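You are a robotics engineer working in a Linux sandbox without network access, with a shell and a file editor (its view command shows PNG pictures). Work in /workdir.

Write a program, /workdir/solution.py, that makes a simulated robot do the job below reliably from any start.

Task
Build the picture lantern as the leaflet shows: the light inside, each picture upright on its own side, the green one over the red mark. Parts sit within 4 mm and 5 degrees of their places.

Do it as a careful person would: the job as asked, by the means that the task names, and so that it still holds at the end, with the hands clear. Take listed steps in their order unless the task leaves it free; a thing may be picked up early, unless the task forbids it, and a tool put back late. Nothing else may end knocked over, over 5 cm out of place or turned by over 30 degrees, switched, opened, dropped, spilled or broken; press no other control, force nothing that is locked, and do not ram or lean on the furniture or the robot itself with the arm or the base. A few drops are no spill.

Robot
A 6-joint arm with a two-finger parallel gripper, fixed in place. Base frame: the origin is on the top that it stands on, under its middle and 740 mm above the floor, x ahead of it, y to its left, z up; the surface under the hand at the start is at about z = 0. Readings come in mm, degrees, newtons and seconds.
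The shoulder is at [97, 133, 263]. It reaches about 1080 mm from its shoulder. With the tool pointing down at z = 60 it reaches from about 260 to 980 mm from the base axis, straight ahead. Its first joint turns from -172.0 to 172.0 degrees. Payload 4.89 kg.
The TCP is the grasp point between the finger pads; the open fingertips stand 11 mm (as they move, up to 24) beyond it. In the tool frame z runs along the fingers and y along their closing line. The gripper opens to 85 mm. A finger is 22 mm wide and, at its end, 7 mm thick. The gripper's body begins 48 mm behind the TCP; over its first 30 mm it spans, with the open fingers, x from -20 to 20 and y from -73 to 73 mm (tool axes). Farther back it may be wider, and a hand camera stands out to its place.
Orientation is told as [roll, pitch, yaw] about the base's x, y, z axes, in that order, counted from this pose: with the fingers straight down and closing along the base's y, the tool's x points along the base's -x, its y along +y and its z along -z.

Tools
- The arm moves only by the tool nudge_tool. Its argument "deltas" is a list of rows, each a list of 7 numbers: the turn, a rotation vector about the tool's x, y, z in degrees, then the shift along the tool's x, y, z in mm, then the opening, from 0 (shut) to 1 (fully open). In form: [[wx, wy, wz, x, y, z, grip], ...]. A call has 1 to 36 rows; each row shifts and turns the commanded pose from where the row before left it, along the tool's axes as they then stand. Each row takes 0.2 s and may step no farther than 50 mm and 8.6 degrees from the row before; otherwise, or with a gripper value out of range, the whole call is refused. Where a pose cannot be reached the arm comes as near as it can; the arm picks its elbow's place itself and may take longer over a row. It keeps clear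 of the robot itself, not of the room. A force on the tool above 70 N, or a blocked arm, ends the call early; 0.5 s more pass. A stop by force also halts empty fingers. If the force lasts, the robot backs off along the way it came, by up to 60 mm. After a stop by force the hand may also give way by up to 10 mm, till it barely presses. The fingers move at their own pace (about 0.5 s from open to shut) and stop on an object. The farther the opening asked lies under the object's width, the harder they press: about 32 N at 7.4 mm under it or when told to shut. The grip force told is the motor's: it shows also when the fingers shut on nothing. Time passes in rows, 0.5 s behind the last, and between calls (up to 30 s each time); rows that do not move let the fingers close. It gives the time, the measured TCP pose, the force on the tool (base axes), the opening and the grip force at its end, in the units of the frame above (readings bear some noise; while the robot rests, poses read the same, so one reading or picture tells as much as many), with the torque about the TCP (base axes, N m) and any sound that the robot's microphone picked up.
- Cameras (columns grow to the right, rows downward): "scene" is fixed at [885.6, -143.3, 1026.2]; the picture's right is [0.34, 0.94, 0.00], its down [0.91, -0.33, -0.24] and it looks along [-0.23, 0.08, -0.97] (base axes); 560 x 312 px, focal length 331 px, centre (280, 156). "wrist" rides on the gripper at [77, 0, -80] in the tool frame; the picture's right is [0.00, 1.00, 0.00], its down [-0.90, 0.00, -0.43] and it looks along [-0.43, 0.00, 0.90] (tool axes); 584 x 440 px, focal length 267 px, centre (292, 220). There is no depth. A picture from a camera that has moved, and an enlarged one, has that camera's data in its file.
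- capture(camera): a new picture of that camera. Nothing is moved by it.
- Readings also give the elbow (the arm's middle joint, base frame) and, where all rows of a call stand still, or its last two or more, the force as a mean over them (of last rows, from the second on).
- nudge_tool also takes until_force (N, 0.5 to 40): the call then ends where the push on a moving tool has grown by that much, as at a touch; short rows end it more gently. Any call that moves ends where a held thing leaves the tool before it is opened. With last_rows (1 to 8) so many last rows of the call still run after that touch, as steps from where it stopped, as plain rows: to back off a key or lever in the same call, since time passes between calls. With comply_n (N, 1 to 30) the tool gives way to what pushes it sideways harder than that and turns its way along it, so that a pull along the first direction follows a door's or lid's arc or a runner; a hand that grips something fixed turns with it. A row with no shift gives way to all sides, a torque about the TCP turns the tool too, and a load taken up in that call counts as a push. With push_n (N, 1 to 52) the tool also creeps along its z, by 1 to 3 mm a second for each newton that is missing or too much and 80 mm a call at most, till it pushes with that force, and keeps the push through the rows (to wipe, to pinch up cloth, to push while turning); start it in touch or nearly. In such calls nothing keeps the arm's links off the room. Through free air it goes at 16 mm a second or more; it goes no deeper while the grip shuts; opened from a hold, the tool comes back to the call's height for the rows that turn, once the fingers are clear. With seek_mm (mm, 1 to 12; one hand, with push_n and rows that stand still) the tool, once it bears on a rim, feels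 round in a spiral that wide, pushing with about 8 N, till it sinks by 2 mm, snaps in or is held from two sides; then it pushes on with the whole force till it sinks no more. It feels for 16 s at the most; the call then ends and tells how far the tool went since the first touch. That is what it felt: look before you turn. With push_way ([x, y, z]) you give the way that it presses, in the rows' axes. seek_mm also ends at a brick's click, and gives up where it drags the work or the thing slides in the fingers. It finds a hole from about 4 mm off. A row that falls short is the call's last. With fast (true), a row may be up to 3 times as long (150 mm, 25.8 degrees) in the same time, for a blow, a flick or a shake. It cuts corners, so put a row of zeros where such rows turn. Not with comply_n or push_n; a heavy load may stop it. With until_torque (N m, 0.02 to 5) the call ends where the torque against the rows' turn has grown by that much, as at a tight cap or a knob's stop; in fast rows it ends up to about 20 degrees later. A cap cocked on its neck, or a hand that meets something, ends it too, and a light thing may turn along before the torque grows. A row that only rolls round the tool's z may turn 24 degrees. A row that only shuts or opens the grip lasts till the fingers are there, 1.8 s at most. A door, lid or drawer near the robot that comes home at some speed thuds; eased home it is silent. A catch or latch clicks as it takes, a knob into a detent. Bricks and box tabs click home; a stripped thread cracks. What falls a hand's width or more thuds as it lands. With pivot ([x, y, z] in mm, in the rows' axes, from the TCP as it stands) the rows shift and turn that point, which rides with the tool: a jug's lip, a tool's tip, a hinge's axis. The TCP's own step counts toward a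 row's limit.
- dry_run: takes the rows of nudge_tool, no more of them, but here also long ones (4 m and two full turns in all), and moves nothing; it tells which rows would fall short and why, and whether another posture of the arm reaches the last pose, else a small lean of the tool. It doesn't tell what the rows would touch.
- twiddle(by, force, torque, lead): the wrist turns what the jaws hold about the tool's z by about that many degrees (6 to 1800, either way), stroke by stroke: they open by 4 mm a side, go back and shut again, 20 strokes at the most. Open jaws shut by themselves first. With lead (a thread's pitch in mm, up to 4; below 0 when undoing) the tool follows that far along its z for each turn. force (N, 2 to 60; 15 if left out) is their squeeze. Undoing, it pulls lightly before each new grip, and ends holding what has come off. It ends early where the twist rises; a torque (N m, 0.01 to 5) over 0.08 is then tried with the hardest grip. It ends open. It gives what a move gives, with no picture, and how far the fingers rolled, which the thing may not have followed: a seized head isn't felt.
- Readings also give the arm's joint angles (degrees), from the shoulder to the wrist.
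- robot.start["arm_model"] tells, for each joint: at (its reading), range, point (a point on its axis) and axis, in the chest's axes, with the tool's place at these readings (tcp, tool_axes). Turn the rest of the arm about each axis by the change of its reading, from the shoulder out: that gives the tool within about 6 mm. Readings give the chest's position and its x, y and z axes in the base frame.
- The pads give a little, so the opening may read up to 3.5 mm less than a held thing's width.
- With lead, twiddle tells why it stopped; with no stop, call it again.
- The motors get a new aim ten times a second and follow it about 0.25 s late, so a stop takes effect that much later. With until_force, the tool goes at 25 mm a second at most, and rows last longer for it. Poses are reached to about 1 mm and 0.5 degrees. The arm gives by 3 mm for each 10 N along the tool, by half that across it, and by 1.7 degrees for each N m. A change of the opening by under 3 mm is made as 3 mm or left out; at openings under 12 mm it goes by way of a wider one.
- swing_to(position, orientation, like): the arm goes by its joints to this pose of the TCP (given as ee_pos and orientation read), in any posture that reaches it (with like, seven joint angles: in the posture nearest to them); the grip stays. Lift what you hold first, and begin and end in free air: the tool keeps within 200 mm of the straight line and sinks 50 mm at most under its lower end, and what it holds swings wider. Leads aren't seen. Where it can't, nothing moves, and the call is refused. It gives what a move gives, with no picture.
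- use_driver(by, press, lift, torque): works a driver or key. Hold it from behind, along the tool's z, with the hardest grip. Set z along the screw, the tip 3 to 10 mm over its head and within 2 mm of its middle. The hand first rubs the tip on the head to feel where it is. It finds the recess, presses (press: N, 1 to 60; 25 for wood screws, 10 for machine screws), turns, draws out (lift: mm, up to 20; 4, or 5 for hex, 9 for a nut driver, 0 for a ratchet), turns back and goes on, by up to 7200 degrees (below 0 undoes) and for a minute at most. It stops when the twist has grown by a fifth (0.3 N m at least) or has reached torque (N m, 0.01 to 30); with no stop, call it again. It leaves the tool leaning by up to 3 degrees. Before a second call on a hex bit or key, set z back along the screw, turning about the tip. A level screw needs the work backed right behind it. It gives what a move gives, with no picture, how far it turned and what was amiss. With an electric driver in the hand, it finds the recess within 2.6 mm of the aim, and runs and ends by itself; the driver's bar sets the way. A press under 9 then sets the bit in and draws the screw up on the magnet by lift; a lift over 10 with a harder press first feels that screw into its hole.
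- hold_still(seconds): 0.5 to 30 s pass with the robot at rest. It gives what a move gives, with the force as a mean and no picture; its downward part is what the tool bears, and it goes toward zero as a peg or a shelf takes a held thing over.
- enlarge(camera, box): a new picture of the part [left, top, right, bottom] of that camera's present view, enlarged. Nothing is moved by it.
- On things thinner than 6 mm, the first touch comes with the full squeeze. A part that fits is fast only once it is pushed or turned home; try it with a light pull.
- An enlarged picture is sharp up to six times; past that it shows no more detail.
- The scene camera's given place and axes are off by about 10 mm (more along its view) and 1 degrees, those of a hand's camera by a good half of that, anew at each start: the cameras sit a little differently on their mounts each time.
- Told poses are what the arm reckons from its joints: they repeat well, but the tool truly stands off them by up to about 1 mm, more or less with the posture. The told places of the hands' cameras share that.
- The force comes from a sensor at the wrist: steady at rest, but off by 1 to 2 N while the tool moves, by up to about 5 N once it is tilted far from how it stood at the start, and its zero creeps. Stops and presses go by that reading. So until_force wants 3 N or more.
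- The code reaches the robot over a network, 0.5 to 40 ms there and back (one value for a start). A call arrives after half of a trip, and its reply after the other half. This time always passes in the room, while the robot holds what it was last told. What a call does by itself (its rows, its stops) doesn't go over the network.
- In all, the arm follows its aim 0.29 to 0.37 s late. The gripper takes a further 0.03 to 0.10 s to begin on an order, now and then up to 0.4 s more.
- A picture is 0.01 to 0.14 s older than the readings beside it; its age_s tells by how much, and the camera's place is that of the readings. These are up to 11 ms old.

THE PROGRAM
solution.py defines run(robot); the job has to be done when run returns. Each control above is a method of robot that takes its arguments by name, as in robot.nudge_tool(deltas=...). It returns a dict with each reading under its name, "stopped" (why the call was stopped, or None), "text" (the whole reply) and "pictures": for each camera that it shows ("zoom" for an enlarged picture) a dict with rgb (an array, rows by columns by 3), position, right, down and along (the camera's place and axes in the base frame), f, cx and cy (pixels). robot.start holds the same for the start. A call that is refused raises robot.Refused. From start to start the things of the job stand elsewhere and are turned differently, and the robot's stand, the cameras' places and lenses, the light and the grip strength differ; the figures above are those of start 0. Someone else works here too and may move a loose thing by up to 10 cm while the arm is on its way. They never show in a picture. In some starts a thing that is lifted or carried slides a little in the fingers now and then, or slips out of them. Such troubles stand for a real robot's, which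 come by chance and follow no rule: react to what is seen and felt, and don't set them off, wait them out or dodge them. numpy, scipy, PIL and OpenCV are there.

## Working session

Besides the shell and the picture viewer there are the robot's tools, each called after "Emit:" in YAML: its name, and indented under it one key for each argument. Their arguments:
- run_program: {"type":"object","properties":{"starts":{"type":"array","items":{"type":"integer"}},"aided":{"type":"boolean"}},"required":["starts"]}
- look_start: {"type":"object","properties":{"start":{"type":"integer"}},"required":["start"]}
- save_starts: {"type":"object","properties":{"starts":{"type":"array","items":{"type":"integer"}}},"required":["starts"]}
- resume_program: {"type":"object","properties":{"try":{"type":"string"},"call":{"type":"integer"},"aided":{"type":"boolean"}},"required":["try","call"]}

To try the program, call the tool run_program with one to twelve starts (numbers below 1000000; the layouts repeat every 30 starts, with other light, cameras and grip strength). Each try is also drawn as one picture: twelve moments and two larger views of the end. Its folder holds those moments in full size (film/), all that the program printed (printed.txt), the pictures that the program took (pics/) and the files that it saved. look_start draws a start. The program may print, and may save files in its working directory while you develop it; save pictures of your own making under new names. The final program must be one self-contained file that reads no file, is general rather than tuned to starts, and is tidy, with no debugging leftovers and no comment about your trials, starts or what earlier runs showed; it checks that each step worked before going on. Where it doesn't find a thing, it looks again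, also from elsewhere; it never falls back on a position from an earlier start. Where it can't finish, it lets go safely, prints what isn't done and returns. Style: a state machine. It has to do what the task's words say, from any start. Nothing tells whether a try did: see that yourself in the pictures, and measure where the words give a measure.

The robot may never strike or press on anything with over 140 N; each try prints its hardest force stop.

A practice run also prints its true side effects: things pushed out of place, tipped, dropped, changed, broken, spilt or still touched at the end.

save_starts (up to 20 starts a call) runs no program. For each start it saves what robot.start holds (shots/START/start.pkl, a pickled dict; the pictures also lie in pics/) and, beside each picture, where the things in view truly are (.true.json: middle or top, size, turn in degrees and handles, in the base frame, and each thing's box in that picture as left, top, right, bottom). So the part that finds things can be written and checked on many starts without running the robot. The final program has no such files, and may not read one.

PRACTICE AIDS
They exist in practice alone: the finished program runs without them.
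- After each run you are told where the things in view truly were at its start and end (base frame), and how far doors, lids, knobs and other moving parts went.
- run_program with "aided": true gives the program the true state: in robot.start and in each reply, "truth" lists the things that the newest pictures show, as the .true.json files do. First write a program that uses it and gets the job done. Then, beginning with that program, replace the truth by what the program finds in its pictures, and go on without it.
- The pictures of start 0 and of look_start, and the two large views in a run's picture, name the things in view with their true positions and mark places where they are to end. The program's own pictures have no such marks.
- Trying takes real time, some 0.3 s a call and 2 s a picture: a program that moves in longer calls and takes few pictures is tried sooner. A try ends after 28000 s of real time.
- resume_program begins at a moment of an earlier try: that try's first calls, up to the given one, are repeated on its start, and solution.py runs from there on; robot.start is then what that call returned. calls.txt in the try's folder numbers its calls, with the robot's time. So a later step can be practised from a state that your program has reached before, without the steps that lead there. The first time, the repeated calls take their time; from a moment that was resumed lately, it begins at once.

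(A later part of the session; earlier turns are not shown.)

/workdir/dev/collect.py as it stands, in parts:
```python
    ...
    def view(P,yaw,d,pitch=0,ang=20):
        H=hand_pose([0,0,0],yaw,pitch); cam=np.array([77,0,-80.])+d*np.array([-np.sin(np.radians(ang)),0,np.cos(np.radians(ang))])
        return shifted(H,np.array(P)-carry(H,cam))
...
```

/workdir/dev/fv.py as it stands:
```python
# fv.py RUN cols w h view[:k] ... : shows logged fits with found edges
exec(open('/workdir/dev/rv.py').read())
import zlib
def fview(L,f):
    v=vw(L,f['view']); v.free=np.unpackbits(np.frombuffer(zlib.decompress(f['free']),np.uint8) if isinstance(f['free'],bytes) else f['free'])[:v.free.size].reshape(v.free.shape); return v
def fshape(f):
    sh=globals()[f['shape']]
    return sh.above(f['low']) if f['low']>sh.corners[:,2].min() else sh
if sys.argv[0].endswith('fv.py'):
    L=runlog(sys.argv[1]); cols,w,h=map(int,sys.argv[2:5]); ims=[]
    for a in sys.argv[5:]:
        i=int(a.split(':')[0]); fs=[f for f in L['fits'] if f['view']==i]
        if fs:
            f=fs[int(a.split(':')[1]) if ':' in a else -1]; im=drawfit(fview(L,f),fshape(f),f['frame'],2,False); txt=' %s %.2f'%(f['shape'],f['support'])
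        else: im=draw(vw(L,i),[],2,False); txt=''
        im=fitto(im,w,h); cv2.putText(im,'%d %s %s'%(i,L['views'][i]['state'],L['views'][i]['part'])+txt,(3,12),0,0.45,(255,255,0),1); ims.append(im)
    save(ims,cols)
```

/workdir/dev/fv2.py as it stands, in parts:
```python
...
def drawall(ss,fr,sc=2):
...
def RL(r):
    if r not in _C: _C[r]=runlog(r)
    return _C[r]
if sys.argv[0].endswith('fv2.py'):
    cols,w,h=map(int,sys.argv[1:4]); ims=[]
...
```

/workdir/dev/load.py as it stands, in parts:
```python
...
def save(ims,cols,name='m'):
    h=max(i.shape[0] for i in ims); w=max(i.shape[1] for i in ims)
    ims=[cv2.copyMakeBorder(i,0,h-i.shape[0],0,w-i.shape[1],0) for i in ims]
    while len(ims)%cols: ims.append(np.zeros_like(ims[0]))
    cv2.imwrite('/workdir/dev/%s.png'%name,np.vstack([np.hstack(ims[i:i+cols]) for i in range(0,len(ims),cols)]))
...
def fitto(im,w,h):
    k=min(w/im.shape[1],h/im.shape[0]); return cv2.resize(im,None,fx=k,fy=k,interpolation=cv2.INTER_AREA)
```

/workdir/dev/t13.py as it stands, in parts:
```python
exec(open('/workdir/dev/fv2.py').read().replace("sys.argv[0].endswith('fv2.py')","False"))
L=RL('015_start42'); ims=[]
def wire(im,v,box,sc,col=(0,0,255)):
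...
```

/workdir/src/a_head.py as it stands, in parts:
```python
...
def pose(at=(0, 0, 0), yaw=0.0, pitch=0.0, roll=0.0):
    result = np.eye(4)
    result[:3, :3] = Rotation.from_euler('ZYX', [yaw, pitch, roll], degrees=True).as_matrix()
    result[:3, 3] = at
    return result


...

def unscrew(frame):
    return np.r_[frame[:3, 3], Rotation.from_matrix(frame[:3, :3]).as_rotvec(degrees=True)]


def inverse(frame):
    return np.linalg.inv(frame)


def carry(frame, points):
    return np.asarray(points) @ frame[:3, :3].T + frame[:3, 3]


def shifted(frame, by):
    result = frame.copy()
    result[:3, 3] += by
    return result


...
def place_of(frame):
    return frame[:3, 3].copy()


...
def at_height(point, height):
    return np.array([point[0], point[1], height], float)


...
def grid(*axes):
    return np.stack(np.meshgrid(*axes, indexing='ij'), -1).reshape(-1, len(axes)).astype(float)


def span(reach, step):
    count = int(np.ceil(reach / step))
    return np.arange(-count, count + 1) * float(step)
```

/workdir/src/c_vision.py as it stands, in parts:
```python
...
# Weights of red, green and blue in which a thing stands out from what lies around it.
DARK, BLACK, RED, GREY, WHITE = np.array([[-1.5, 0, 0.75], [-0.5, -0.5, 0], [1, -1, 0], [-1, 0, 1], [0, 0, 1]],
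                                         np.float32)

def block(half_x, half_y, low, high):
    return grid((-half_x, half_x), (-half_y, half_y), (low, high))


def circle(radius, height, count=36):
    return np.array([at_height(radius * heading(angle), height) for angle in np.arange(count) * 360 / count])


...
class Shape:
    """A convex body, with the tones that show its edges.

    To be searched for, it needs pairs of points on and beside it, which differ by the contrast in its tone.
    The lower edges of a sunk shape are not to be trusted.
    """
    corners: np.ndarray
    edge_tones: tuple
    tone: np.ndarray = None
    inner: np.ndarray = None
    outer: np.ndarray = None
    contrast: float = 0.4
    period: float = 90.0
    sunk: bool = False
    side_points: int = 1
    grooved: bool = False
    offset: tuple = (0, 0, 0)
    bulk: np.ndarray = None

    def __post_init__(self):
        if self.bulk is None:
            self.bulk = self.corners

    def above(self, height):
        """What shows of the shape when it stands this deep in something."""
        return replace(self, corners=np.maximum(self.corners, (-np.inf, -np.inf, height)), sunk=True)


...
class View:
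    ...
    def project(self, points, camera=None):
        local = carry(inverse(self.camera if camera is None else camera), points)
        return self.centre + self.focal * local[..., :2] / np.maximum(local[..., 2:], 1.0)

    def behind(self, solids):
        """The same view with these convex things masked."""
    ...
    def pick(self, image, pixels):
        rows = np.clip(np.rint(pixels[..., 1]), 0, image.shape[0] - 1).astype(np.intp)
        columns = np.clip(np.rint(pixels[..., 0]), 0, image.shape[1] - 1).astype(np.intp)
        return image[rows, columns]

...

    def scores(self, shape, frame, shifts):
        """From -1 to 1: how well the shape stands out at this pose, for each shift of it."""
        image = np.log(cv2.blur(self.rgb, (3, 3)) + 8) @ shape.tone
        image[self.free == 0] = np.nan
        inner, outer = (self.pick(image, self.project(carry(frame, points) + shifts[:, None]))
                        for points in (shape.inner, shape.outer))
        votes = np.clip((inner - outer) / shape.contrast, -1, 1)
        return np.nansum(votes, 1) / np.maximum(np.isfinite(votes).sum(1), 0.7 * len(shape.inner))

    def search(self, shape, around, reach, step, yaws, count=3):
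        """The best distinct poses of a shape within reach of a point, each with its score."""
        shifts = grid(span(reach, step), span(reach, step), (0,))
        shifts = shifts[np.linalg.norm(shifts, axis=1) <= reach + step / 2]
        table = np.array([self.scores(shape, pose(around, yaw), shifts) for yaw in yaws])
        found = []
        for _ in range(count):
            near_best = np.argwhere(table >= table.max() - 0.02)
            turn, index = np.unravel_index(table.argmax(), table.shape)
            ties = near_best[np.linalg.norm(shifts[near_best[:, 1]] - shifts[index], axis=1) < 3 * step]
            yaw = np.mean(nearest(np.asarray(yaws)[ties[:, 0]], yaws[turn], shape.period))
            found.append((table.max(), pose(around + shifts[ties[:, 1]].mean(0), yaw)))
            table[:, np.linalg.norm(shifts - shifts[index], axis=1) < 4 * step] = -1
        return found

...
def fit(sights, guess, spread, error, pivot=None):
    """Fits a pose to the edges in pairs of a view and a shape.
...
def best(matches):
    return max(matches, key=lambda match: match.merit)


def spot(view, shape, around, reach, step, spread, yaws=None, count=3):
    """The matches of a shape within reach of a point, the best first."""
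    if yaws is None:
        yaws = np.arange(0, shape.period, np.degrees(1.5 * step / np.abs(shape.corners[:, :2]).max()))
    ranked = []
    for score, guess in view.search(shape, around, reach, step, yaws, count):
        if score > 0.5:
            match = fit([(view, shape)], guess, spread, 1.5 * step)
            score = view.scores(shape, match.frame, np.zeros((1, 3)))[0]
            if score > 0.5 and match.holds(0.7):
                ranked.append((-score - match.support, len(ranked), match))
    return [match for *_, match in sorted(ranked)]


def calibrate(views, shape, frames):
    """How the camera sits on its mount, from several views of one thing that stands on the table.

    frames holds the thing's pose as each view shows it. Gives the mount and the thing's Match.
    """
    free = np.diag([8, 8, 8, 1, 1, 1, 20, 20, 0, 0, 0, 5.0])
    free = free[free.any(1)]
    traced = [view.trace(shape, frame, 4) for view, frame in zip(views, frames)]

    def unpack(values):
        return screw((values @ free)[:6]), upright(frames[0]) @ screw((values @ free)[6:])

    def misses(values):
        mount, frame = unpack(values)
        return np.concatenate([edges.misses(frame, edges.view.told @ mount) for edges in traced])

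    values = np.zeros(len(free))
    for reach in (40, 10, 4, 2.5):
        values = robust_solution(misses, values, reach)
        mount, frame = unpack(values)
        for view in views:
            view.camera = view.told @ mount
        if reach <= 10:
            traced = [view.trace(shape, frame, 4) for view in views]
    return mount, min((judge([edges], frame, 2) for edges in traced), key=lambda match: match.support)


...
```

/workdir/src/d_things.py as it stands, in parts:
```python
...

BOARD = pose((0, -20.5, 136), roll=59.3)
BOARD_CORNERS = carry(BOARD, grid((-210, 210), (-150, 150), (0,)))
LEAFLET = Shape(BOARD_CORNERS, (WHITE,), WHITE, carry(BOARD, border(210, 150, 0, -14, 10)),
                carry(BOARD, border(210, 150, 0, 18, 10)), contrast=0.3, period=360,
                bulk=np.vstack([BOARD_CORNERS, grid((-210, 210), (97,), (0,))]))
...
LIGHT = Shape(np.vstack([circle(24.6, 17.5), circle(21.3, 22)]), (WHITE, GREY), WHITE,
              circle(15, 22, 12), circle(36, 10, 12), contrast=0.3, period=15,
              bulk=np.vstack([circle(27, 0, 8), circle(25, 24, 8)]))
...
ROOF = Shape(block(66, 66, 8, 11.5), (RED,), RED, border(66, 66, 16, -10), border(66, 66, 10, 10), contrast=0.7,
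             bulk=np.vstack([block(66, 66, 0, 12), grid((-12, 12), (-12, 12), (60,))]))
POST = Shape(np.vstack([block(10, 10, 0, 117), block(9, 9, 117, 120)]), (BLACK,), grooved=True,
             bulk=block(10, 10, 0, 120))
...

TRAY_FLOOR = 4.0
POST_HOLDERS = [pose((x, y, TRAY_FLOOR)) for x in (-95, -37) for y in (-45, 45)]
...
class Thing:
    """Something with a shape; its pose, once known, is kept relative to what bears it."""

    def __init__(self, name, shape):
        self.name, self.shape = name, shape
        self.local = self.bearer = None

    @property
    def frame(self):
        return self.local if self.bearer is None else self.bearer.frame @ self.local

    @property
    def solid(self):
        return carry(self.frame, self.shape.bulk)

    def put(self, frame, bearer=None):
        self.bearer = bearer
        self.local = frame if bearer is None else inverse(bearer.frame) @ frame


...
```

View /workdir/dev/m.png

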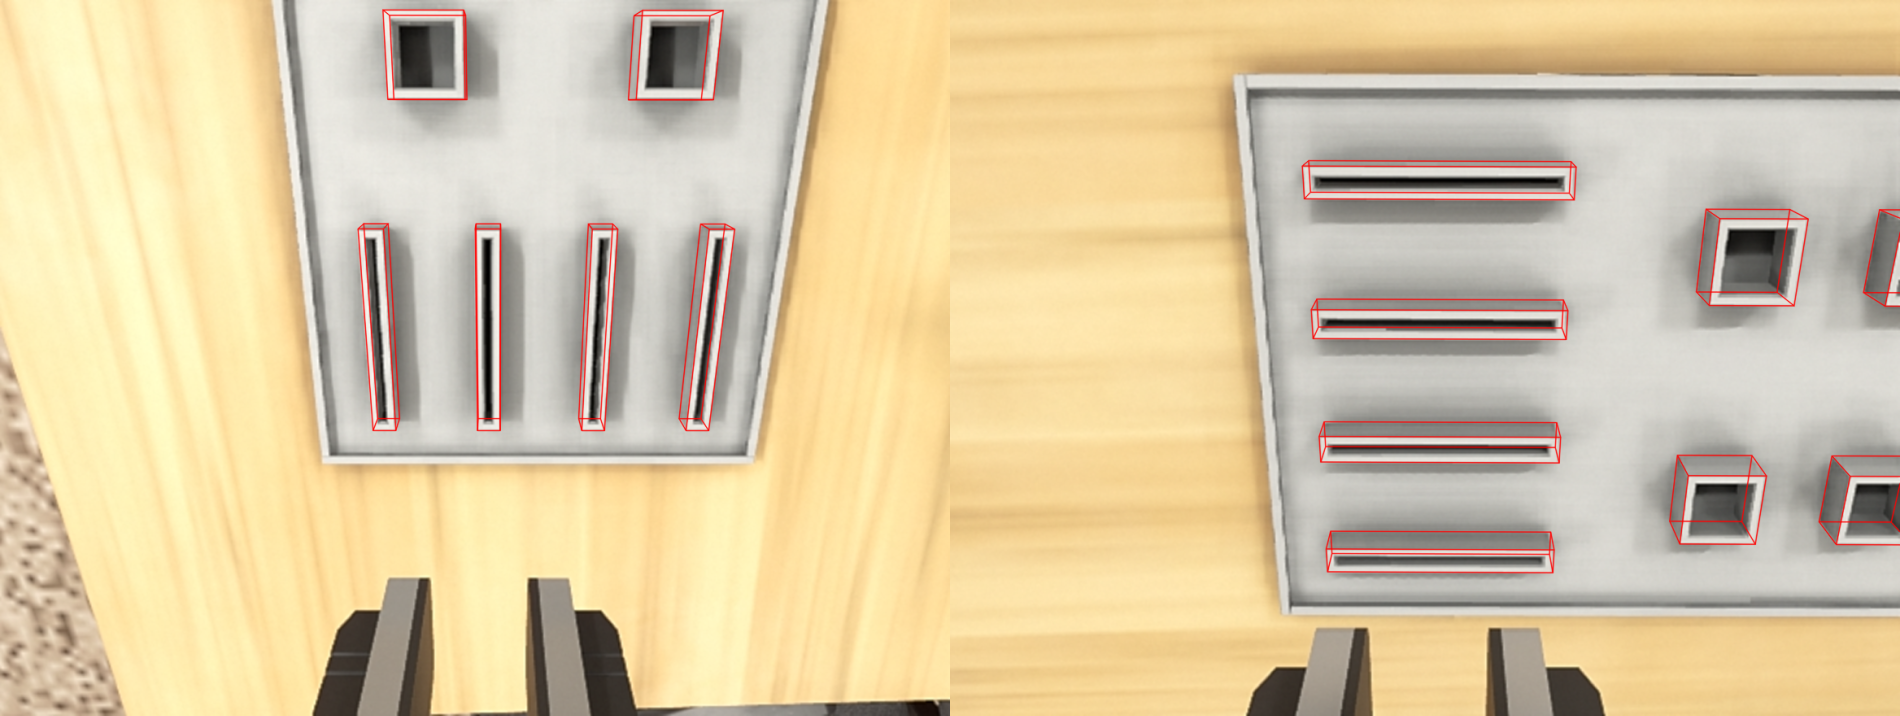

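View /workdir/dev/m2.png

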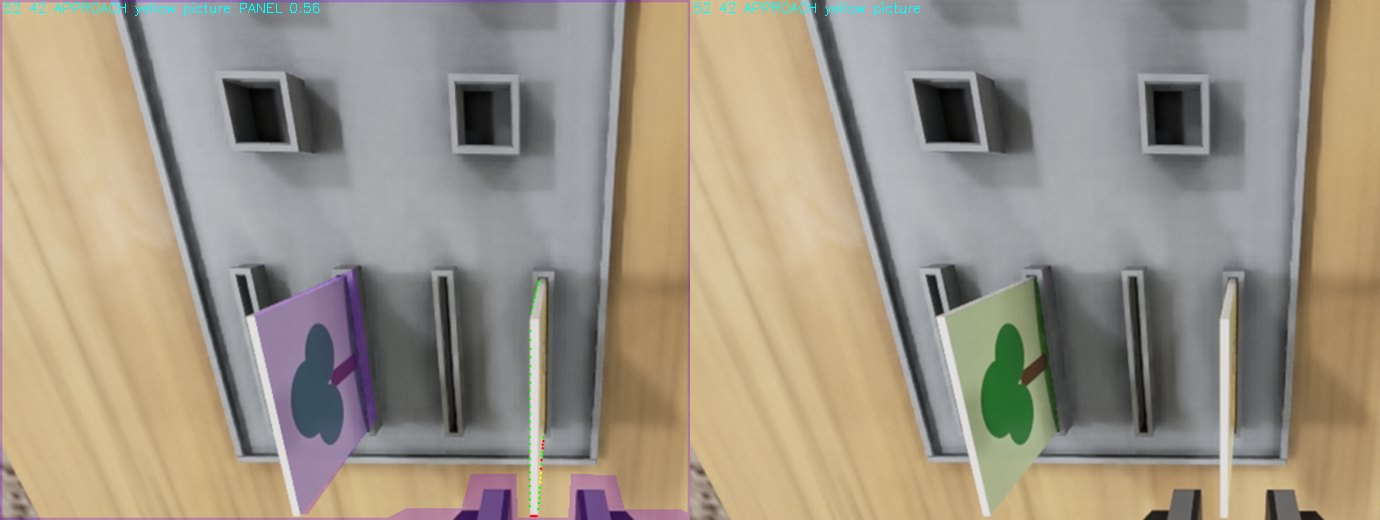

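```bash
cd /workdir && python3 - <<'E'
p='src/a_head.py'; s=open(p).read()
s=s.replace('''def unscrew(frame):''','''def screws(values):
    """A stack of poses, from rows of a shift and a rotation vector."""
    result = np.tile(np.eye(4), (len(values), 1, 1))
    result[:, :3, :3] = Rotation.from_rotvec(values[:, 3:], degrees=True).as_matrix()
    result[:, :3, 3] = values[:, :3]
    return result


def unscrew(frame):''')
s=s.replace('''def shifted(frame, by):''','''def carry_each(frames, points):
    return points @ frames[:, :3, :3].swapaxes(1, 2) + frames[:, None, :3, 3]


def shifted(frame, by):''')
open(p,'w').write(s)

p='src/c_vision.py'; s=open(p).read()
old=s[s.index("    def scores(self, shape, frame, shifts):"):s.index("        found = []\n        for _ in range(count):")]
new='''    def scores(self, shape, frames):
        """From -1 to 1: how well the shape stands out at each of these poses."""
        image = np.log(cv2.blur(self.rgb, (3, 3)) + 8) @ shape.tone
        image[self.free == 0] = np.nan
        scores = []
        for some in np.array_split(frames, 1 + len(frames) // 4000):
            inner, outer = (self.pick(image, self.project(carry_each(some, points)))
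                            for points in (shape.inner, shape.outer))
            votes = np.clip((inner - outer) / shape.contrast, -1, 1)
            scores.append(np.nansum(votes, 1) / np.maximum(np.isfinite(votes).sum(1), 0.7 * len(shape.inner)))
        return np.concatenate(scores)

    def search(self, shape, around, reach, step, yaws, count=3):
        """The best distinct poses of a standing shape within reach of a point, each with its score."""
        shifts = grid(span(reach, step), span(reach, step), (0,))
        shifts = shifts[np.linalg.norm(shifts, axis=1) <= reach + step / 2]
        moves = screws(np.hstack([shifts, 0 * shifts]))
        table = np.array([self.scores(shape, moves @ pose(around, yaw)) for yaw in yaws])
'''
s=s.replace(old,new)
s=s.replace("view.scores(shape, match.frame, np.zeros((1, 3)))[0]","view.scores(shape, match.frame[None])[0]")
s=s.replace('''def calibrate(views, shape, frames):''','''def hunt(views, shape, around, reach):
    """The poses, the best first, in which a fallen thing stands out in all views, and their scores.

    They are bred from random poses near the table, most of which are close to the thing's pose at rest.
    """
    random = np.random.default_rng(0)
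    count = int(20000 + 2 * reach ** 2)
    middle = pose(shape.bulk.mean(0))
    radius, side, lean, yaw, tilt, lift = random.random((6, count))
    zero = np.zeros(count)
    places = reach * np.sqrt(radius) * [np.cos(2 * np.pi * side), np.sin(2 * np.pi * side)]
    tilts = 95 * tilt ** 3 * [np.cos(2 * np.pi * lean), np.sin(2 * np.pi * lean)]
    frames = (pose(around) @ screws(np.c_[places.T, zero, zero, zero, 360 * yaw])
              @ screws(np.c_[zero, zero, zero, tilts.T, zero]) @ shape.rest @ inverse(middle))
    frames[:, 2, 3] += 30 * lift ** 2 - carry_each(frames, shape.bulk)[..., 2].min(1)

    def rate(frames):
        sunk = np.maximum(0, -3 - carry_each(frames, shape.bulk)[..., 2].min(1))
        return np.mean([view.scores(shape, frames) for view in views], 0) - sunk / 50

    scores = rate(frames)
    for kept, stride in zip(np.geomspace(600, 12, 20).astype(int), np.geomspace(8, 0.7, 20)):
        parents = frames[np.argsort(-scores)[:kept]]
        brood = 6000 // kept
        steps = stride * random.normal(size=(kept, brood, 6)) * (1, 1, 1, 1.3, 1.3, 1.3)
        steps *= random.random(steps.shape) < 0.6
        steps[:, 0] = 0
        children = np.repeat(parents, brood, 0) @ middle @ screws(steps.reshape(-1, 6)) @ inverse(middle)
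        rated = rate(children)
        fittest = rated.reshape(kept, brood).argmax(1) + brood * np.arange(kept)
        frames, scores = children[fittest], rated[fittest]
    return frames[np.argsort(-scores)], np.sort(scores)[::-1]


def calibrate(views, shape, frames):''')
s=s.replace("""    bulk: np.ndarray = None

""","""    bulk: np.ndarray = None
    lies: bool = False

""",1)
s=s.replace('''    def above(self, height):''','''    @property
    def rest(self):
        """How it is turned when it has fallen on the table."""
        return pose(roll=90 * self.lies)

    def above(self, height):''')
open(p,'w').write(s)

p='src/d_things.py'; s=open(p).read()
old=s[s.index("POST = Shape("):s.index("TRAY_FLOOR = 4.0")]
new='''POST = Shape(np.vstack([block(10, 10, 0, 117), block(9, 9, 117, 120)]), (BLACK,), BLACK, *post_pairs(), contrast=0.5,
             grooved=True, bulk=block(10, 10, 0, 120), lies=True)
PANEL = Shape(block(39, 1.5, 0, 90), (WHITE, GREY, 0.5 * BLACK), PALE, *panel_pairs(), contrast=0.2, period=180,
              side_points=6, lies=True)
BLUE_PANEL = replace(PANEL, tone=GREY)

'''
s=s.replace(old,new)
s=s.replace('''BOARD = pose(''','''def post_pairs():
    """Points in a post and points around it."""
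    shaft = grid((-5, 5), (-5, 5), np.linspace(6, 114, 7))
    ends = grid((-5, 5), (-5, 5), (5, 115))
    beyond = np.sign(ends[:, 2:] - 60) * Z
    return (np.vstack([shaft, shaft, ends, ends]),
            np.vstack([shaft * (2.8, 2.8, 1), shaft * (4.4, 4.4, 1), ends + 12 * beyond, ends + 24 * beyond]))


def panel_pairs():
    """Points on a picture's background, and points beside it, on its motif and on the band along its foot."""
    sides, top = grid((-1, 1), (0,), (26, 44, 62, 80)), grid((-30, -15, 15, 30), (0,), (90,))
    band, motif = grid(np.linspace(-33, 33, 6), (0,), (6,)), grid((-2, 2), (0,), (47, 51))
    pairs = [(grid((-32, 32), (0,), (22, 25, 28)), band + Z * rise) for rise in (-2, 3)]
    pairs.append((grid((-31, 31), (0,), (24, 80)), motif))
    for margin in (2.5, 7):
        pairs += [(sides * (39 - margin, 1, 1), sides * (39 + margin, 1, 1)), (top - Z * margin, top + Z * margin)]
    return map(np.vstack, zip(*pairs))


BOARD = pose(''',1)
open(p,'w').write(s)
p='src/c_vision.py'; s=open(p).read()
s=s.replace('''DARK, BLACK, RED, GREY, WHITE = np.array([[-1.5, 0, 0.75], [-0.5, -0.5, 0], [1, -1, 0], [-1, 0, 1], [0, 0, 1]],
                                         np.float32)''','''DARK, BLACK, RED, GREY, WHITE, PALE = np.float32([(-1.5, 0, 0.75), (-0.5, -0.5, 0), (1, -1, 0), (-1, 0, 1), (0, 0, 1),
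                                                  (0.1, 0.45, 0.45)])''')
open(p,'w').write(s)
E
cat > dev/t14.py <<'E'
exec(open('/workdir/dev/fv2.py').read().replace("sys.argv[0].endswith('fv2.py')","False"))
SH={'leaflet':LEAFLET,'light':LIGHT,'roof':ROOF}
def masked(L,i,name):
    e=L['views'][i]; v=vw(L,i)
    return v.behind(carry(f,(SH.get(n) or (POST if n.startswith('post') else PANEL)).bulk) for n,(f,b) in e['world'].items() if n not in(name,'base','tray'))
ims=[]
for r,ids in (('015_start44',(36,38)),('015_start46',(46,48)),('015_start47',(19,21)),('014_start34',(44,46)),('014_start34',(38,39)),('015_start42',(50,55))):
    L=RL(r); name=L['views'][ids[0]]['part']; vs=[masked(L,i,name) for i in ids]
    sh=POST if name.startswith('post') else BLUE_PANEL if 'blue' in name else PANEL
    t=time.time(); fr,sc=hunt(vs,sh,at_height(place_of(L['views'][ids[0]]['world'][name][0]),0),260)
    print(r,name,sc[:6],carry(fr[0],sh.bulk.mean(0)),fr[0][:3,2],'%.1fs'%(time.time()-t))
    m=best(fit([(v,sh) for v in vs],f,(4,4,4,4,4,4),4,pivot=f@pose(sh.bulk.mean(0))) for f in fr[:5]); print('   ',m.support,m.seen,carry(m.frame,sh.bulk.mean(0)),m.frame[:3,2])
    for v in vs:
        im=drawall([(v,sh)],m.frame,2)
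        for p in v.project(carry(fr[0],sh.bulk)): cv2.circle(im,tuple(int(x) for x in np.clip((p+.5)*2,-999,9999)),4,(255,0,255),-1)
        cv2.circle(im,tuple(int(x) for x in np.clip((v.project(place_of(m.frame))+.5)*2,-999,9999)),8,(255,0,0),-1)
        ims.append(fitto(im,480,362))
save(ims,4)
E
python3 dev/t14.py
```

```text
015_start44 blue picture [1. 1. 1. 1. 1. 1.] [831.93 190.    21.21] [ 0.94 -0.33  0.07] 2.4s
    1.0000000000000002 0.8476190476190476 [829.5  189.04  23.12] [ 0.94 -0.32  0.13]
015_start46 yellow picture [0.98 0.98 0.98 0.98 0.98 0.98] [779.32 370.55  13.25] [ 0.12  0.99 -0.12] 2.4s
    1.0000000000000002 0.8969072164948454 [779.82 373.7   11.51] [ 0.09  0.97 -0.21]
015_start47 post 1 [0.97 0.97 0.97 0.97 0.96 0.96] [594.83 108.55  35.57] [-0.77 -0.62  0.16] 3.5s
    0.29909372236958454 0.8809523809523809 [593.77 110.88  33.99] [ 0.81  0.57 -0.17]
014_start34 orange picture [1. 1. 1. 1. 1. 1.] [878.64 213.37  14.92] [-0.19  0.97 -0.12] 2.3s
    0.9559358465608464 0.8666666666666667 [882.27 209.61  22.17] [-0.19  0.98 -0.08]
014_start34 orange picture [0.72 0.68 0.67 0.67 0.66 0.66] [943.9  276.42  27.42] [ 0.86  0.44 -0.26] 2.3s
    0.3690036286161323 0.7569060773480663 [943.94 274.32  27.8 ] [ 0.83  0.52 -0.2 ]
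015_start42 green picture [0.66 0.65 0.65 0.65 0.65 0.65] [655.78 214.62  32.09] [ 0.69  0.72 -0.09] 2.4s
    0.2861300579516897 1.0 [653.07 216.73  29.03] [ 0.68  0.72 -0.13]
```

View /workdir/dev/m.png

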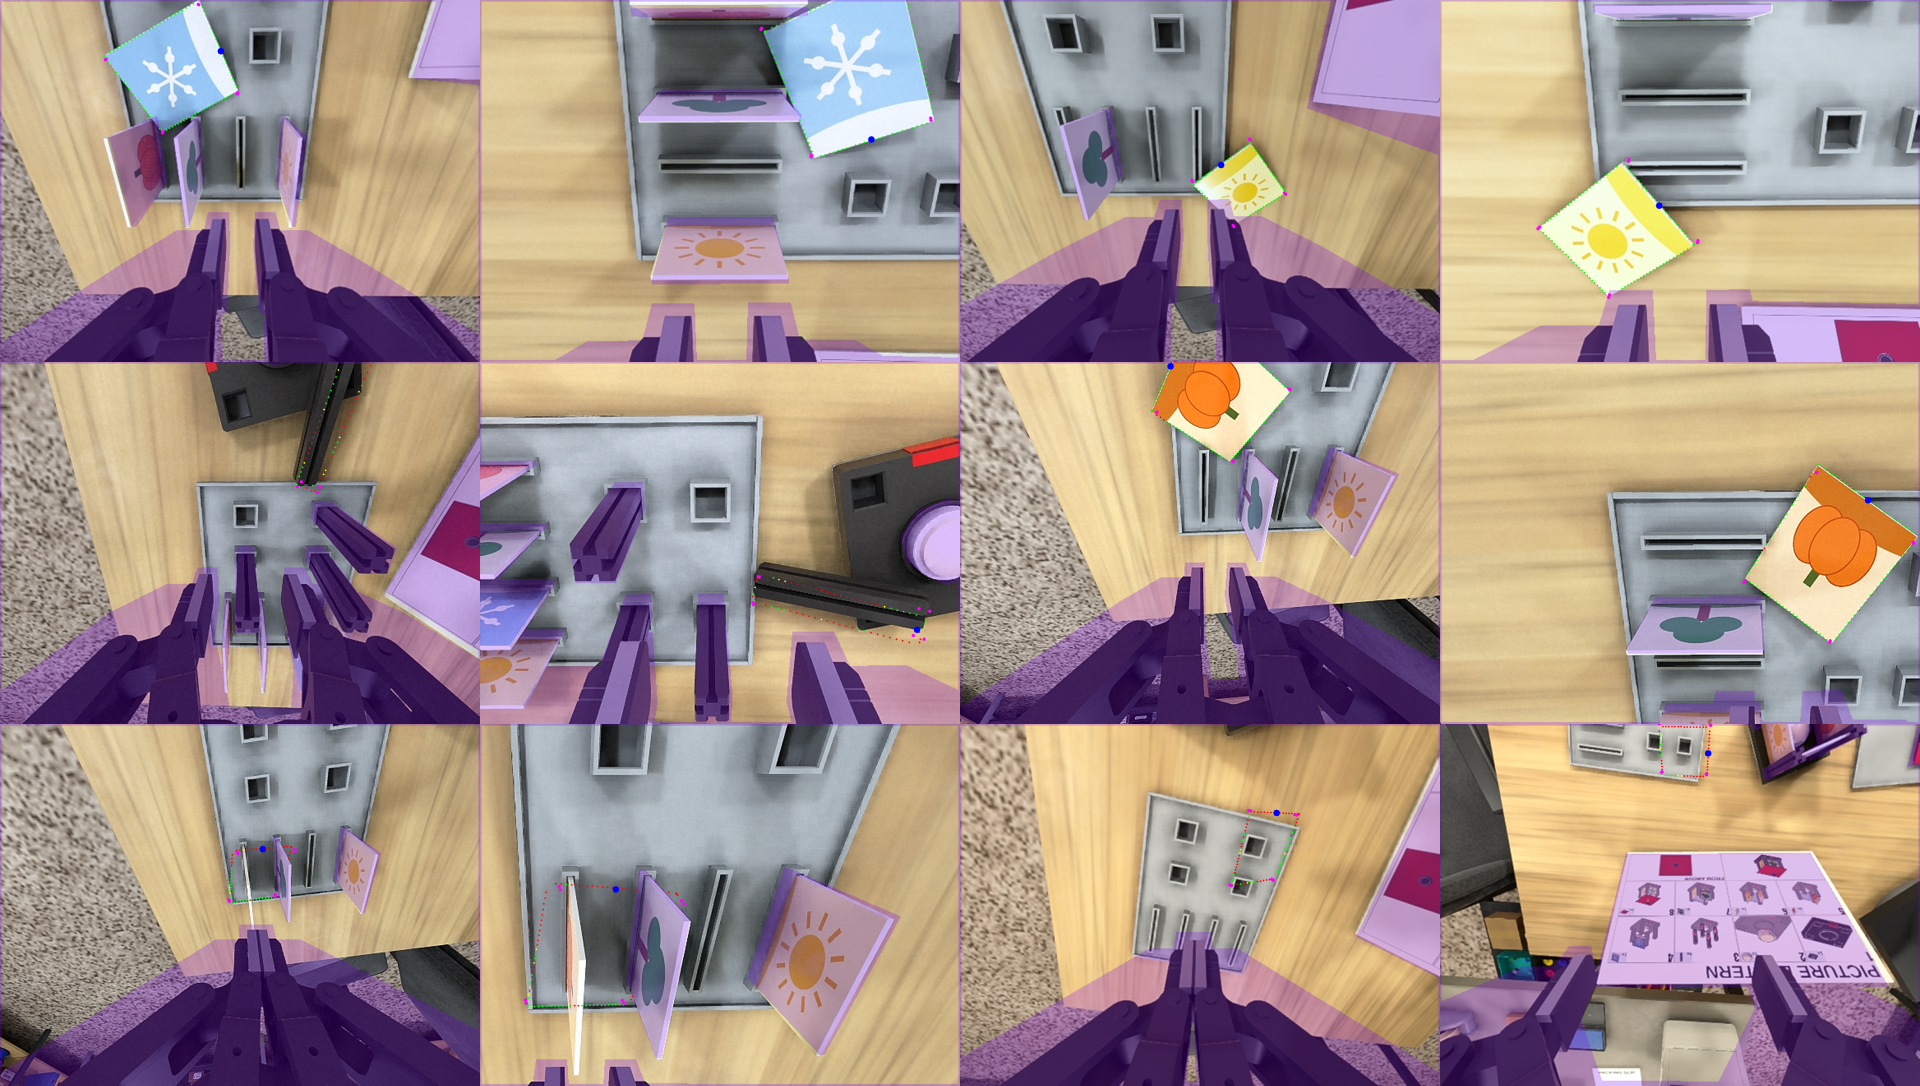

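```bash
cd /workdir && python3 - <<'E'
p='src/c_vision.py'; s=open(p).read()
s=s.replace("image = np.log(cv2.blur(self.rgb, (3, 3)) + 8) @ shape.tone","image = np.log(cv2.blur(self.rgb, (3, 3)) + shape.dim) @ shape.tone")
s=s.replace("""    contrast: float = 0.4
""","""    contrast: float = 0.4
    dim: float = 8.0
""")
open(p,'w').write(s)
p='src/d_things.py'; s=open(p).read()
s=s.replace("*post_pairs(), contrast=0.5,\n             grooved","*post_pairs(), contrast=0.6,\n             dim=70, grooved")
s=s.replace("""    shaft = grid((-5, 5), (-5, 5), np.linspace(6, 114, 7))
    ends = grid((-5, 5), (-5, 5), (5, 115))""","""    shaft = grid((-7, 7), (-7, 7), np.linspace(6, 114, 7))
    ends = grid((-7, 7), (-7, 7), (4, 116))""").replace("shaft * (2.8, 2.8, 1), shaft * (4.4, 4.4, 1)","shaft * (2, 2, 1), shaft * (3.2, 3.2, 1)")
open(p,'w').write(s)
E
sed -i "s/^for r,ids in .*/for r,ids in (('015_start47',(19,21)),('015_start47',(20,21))):/; s/fitto(im,480,362)/fitto(im,800,600)/; s/save(ims,4)/save(ims,2)/" dev/t14.py; python3 dev/t14.py
```

```text
015_start47 post 1 [0.73 0.73 0.73 0.73 0.73 0.73] [604.79 100.6   37.05] [ 0.64  0.66 -0.39] 3.6s
    0.5722883597883599 0.875 [604.22  97.9   35.44] [-0.64 -0.66  0.39]
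015_start47 post 1 [0.66 0.66 0.65 0.65 0.65 0.65] [607.28 101.77  38.16] [ 0.63  0.65 -0.41] 3.6s
    0.5332935754947141 0.7121212121212122 [607.28  98.74  37.6 ] [ 0.66  0.66 -0.36]
```

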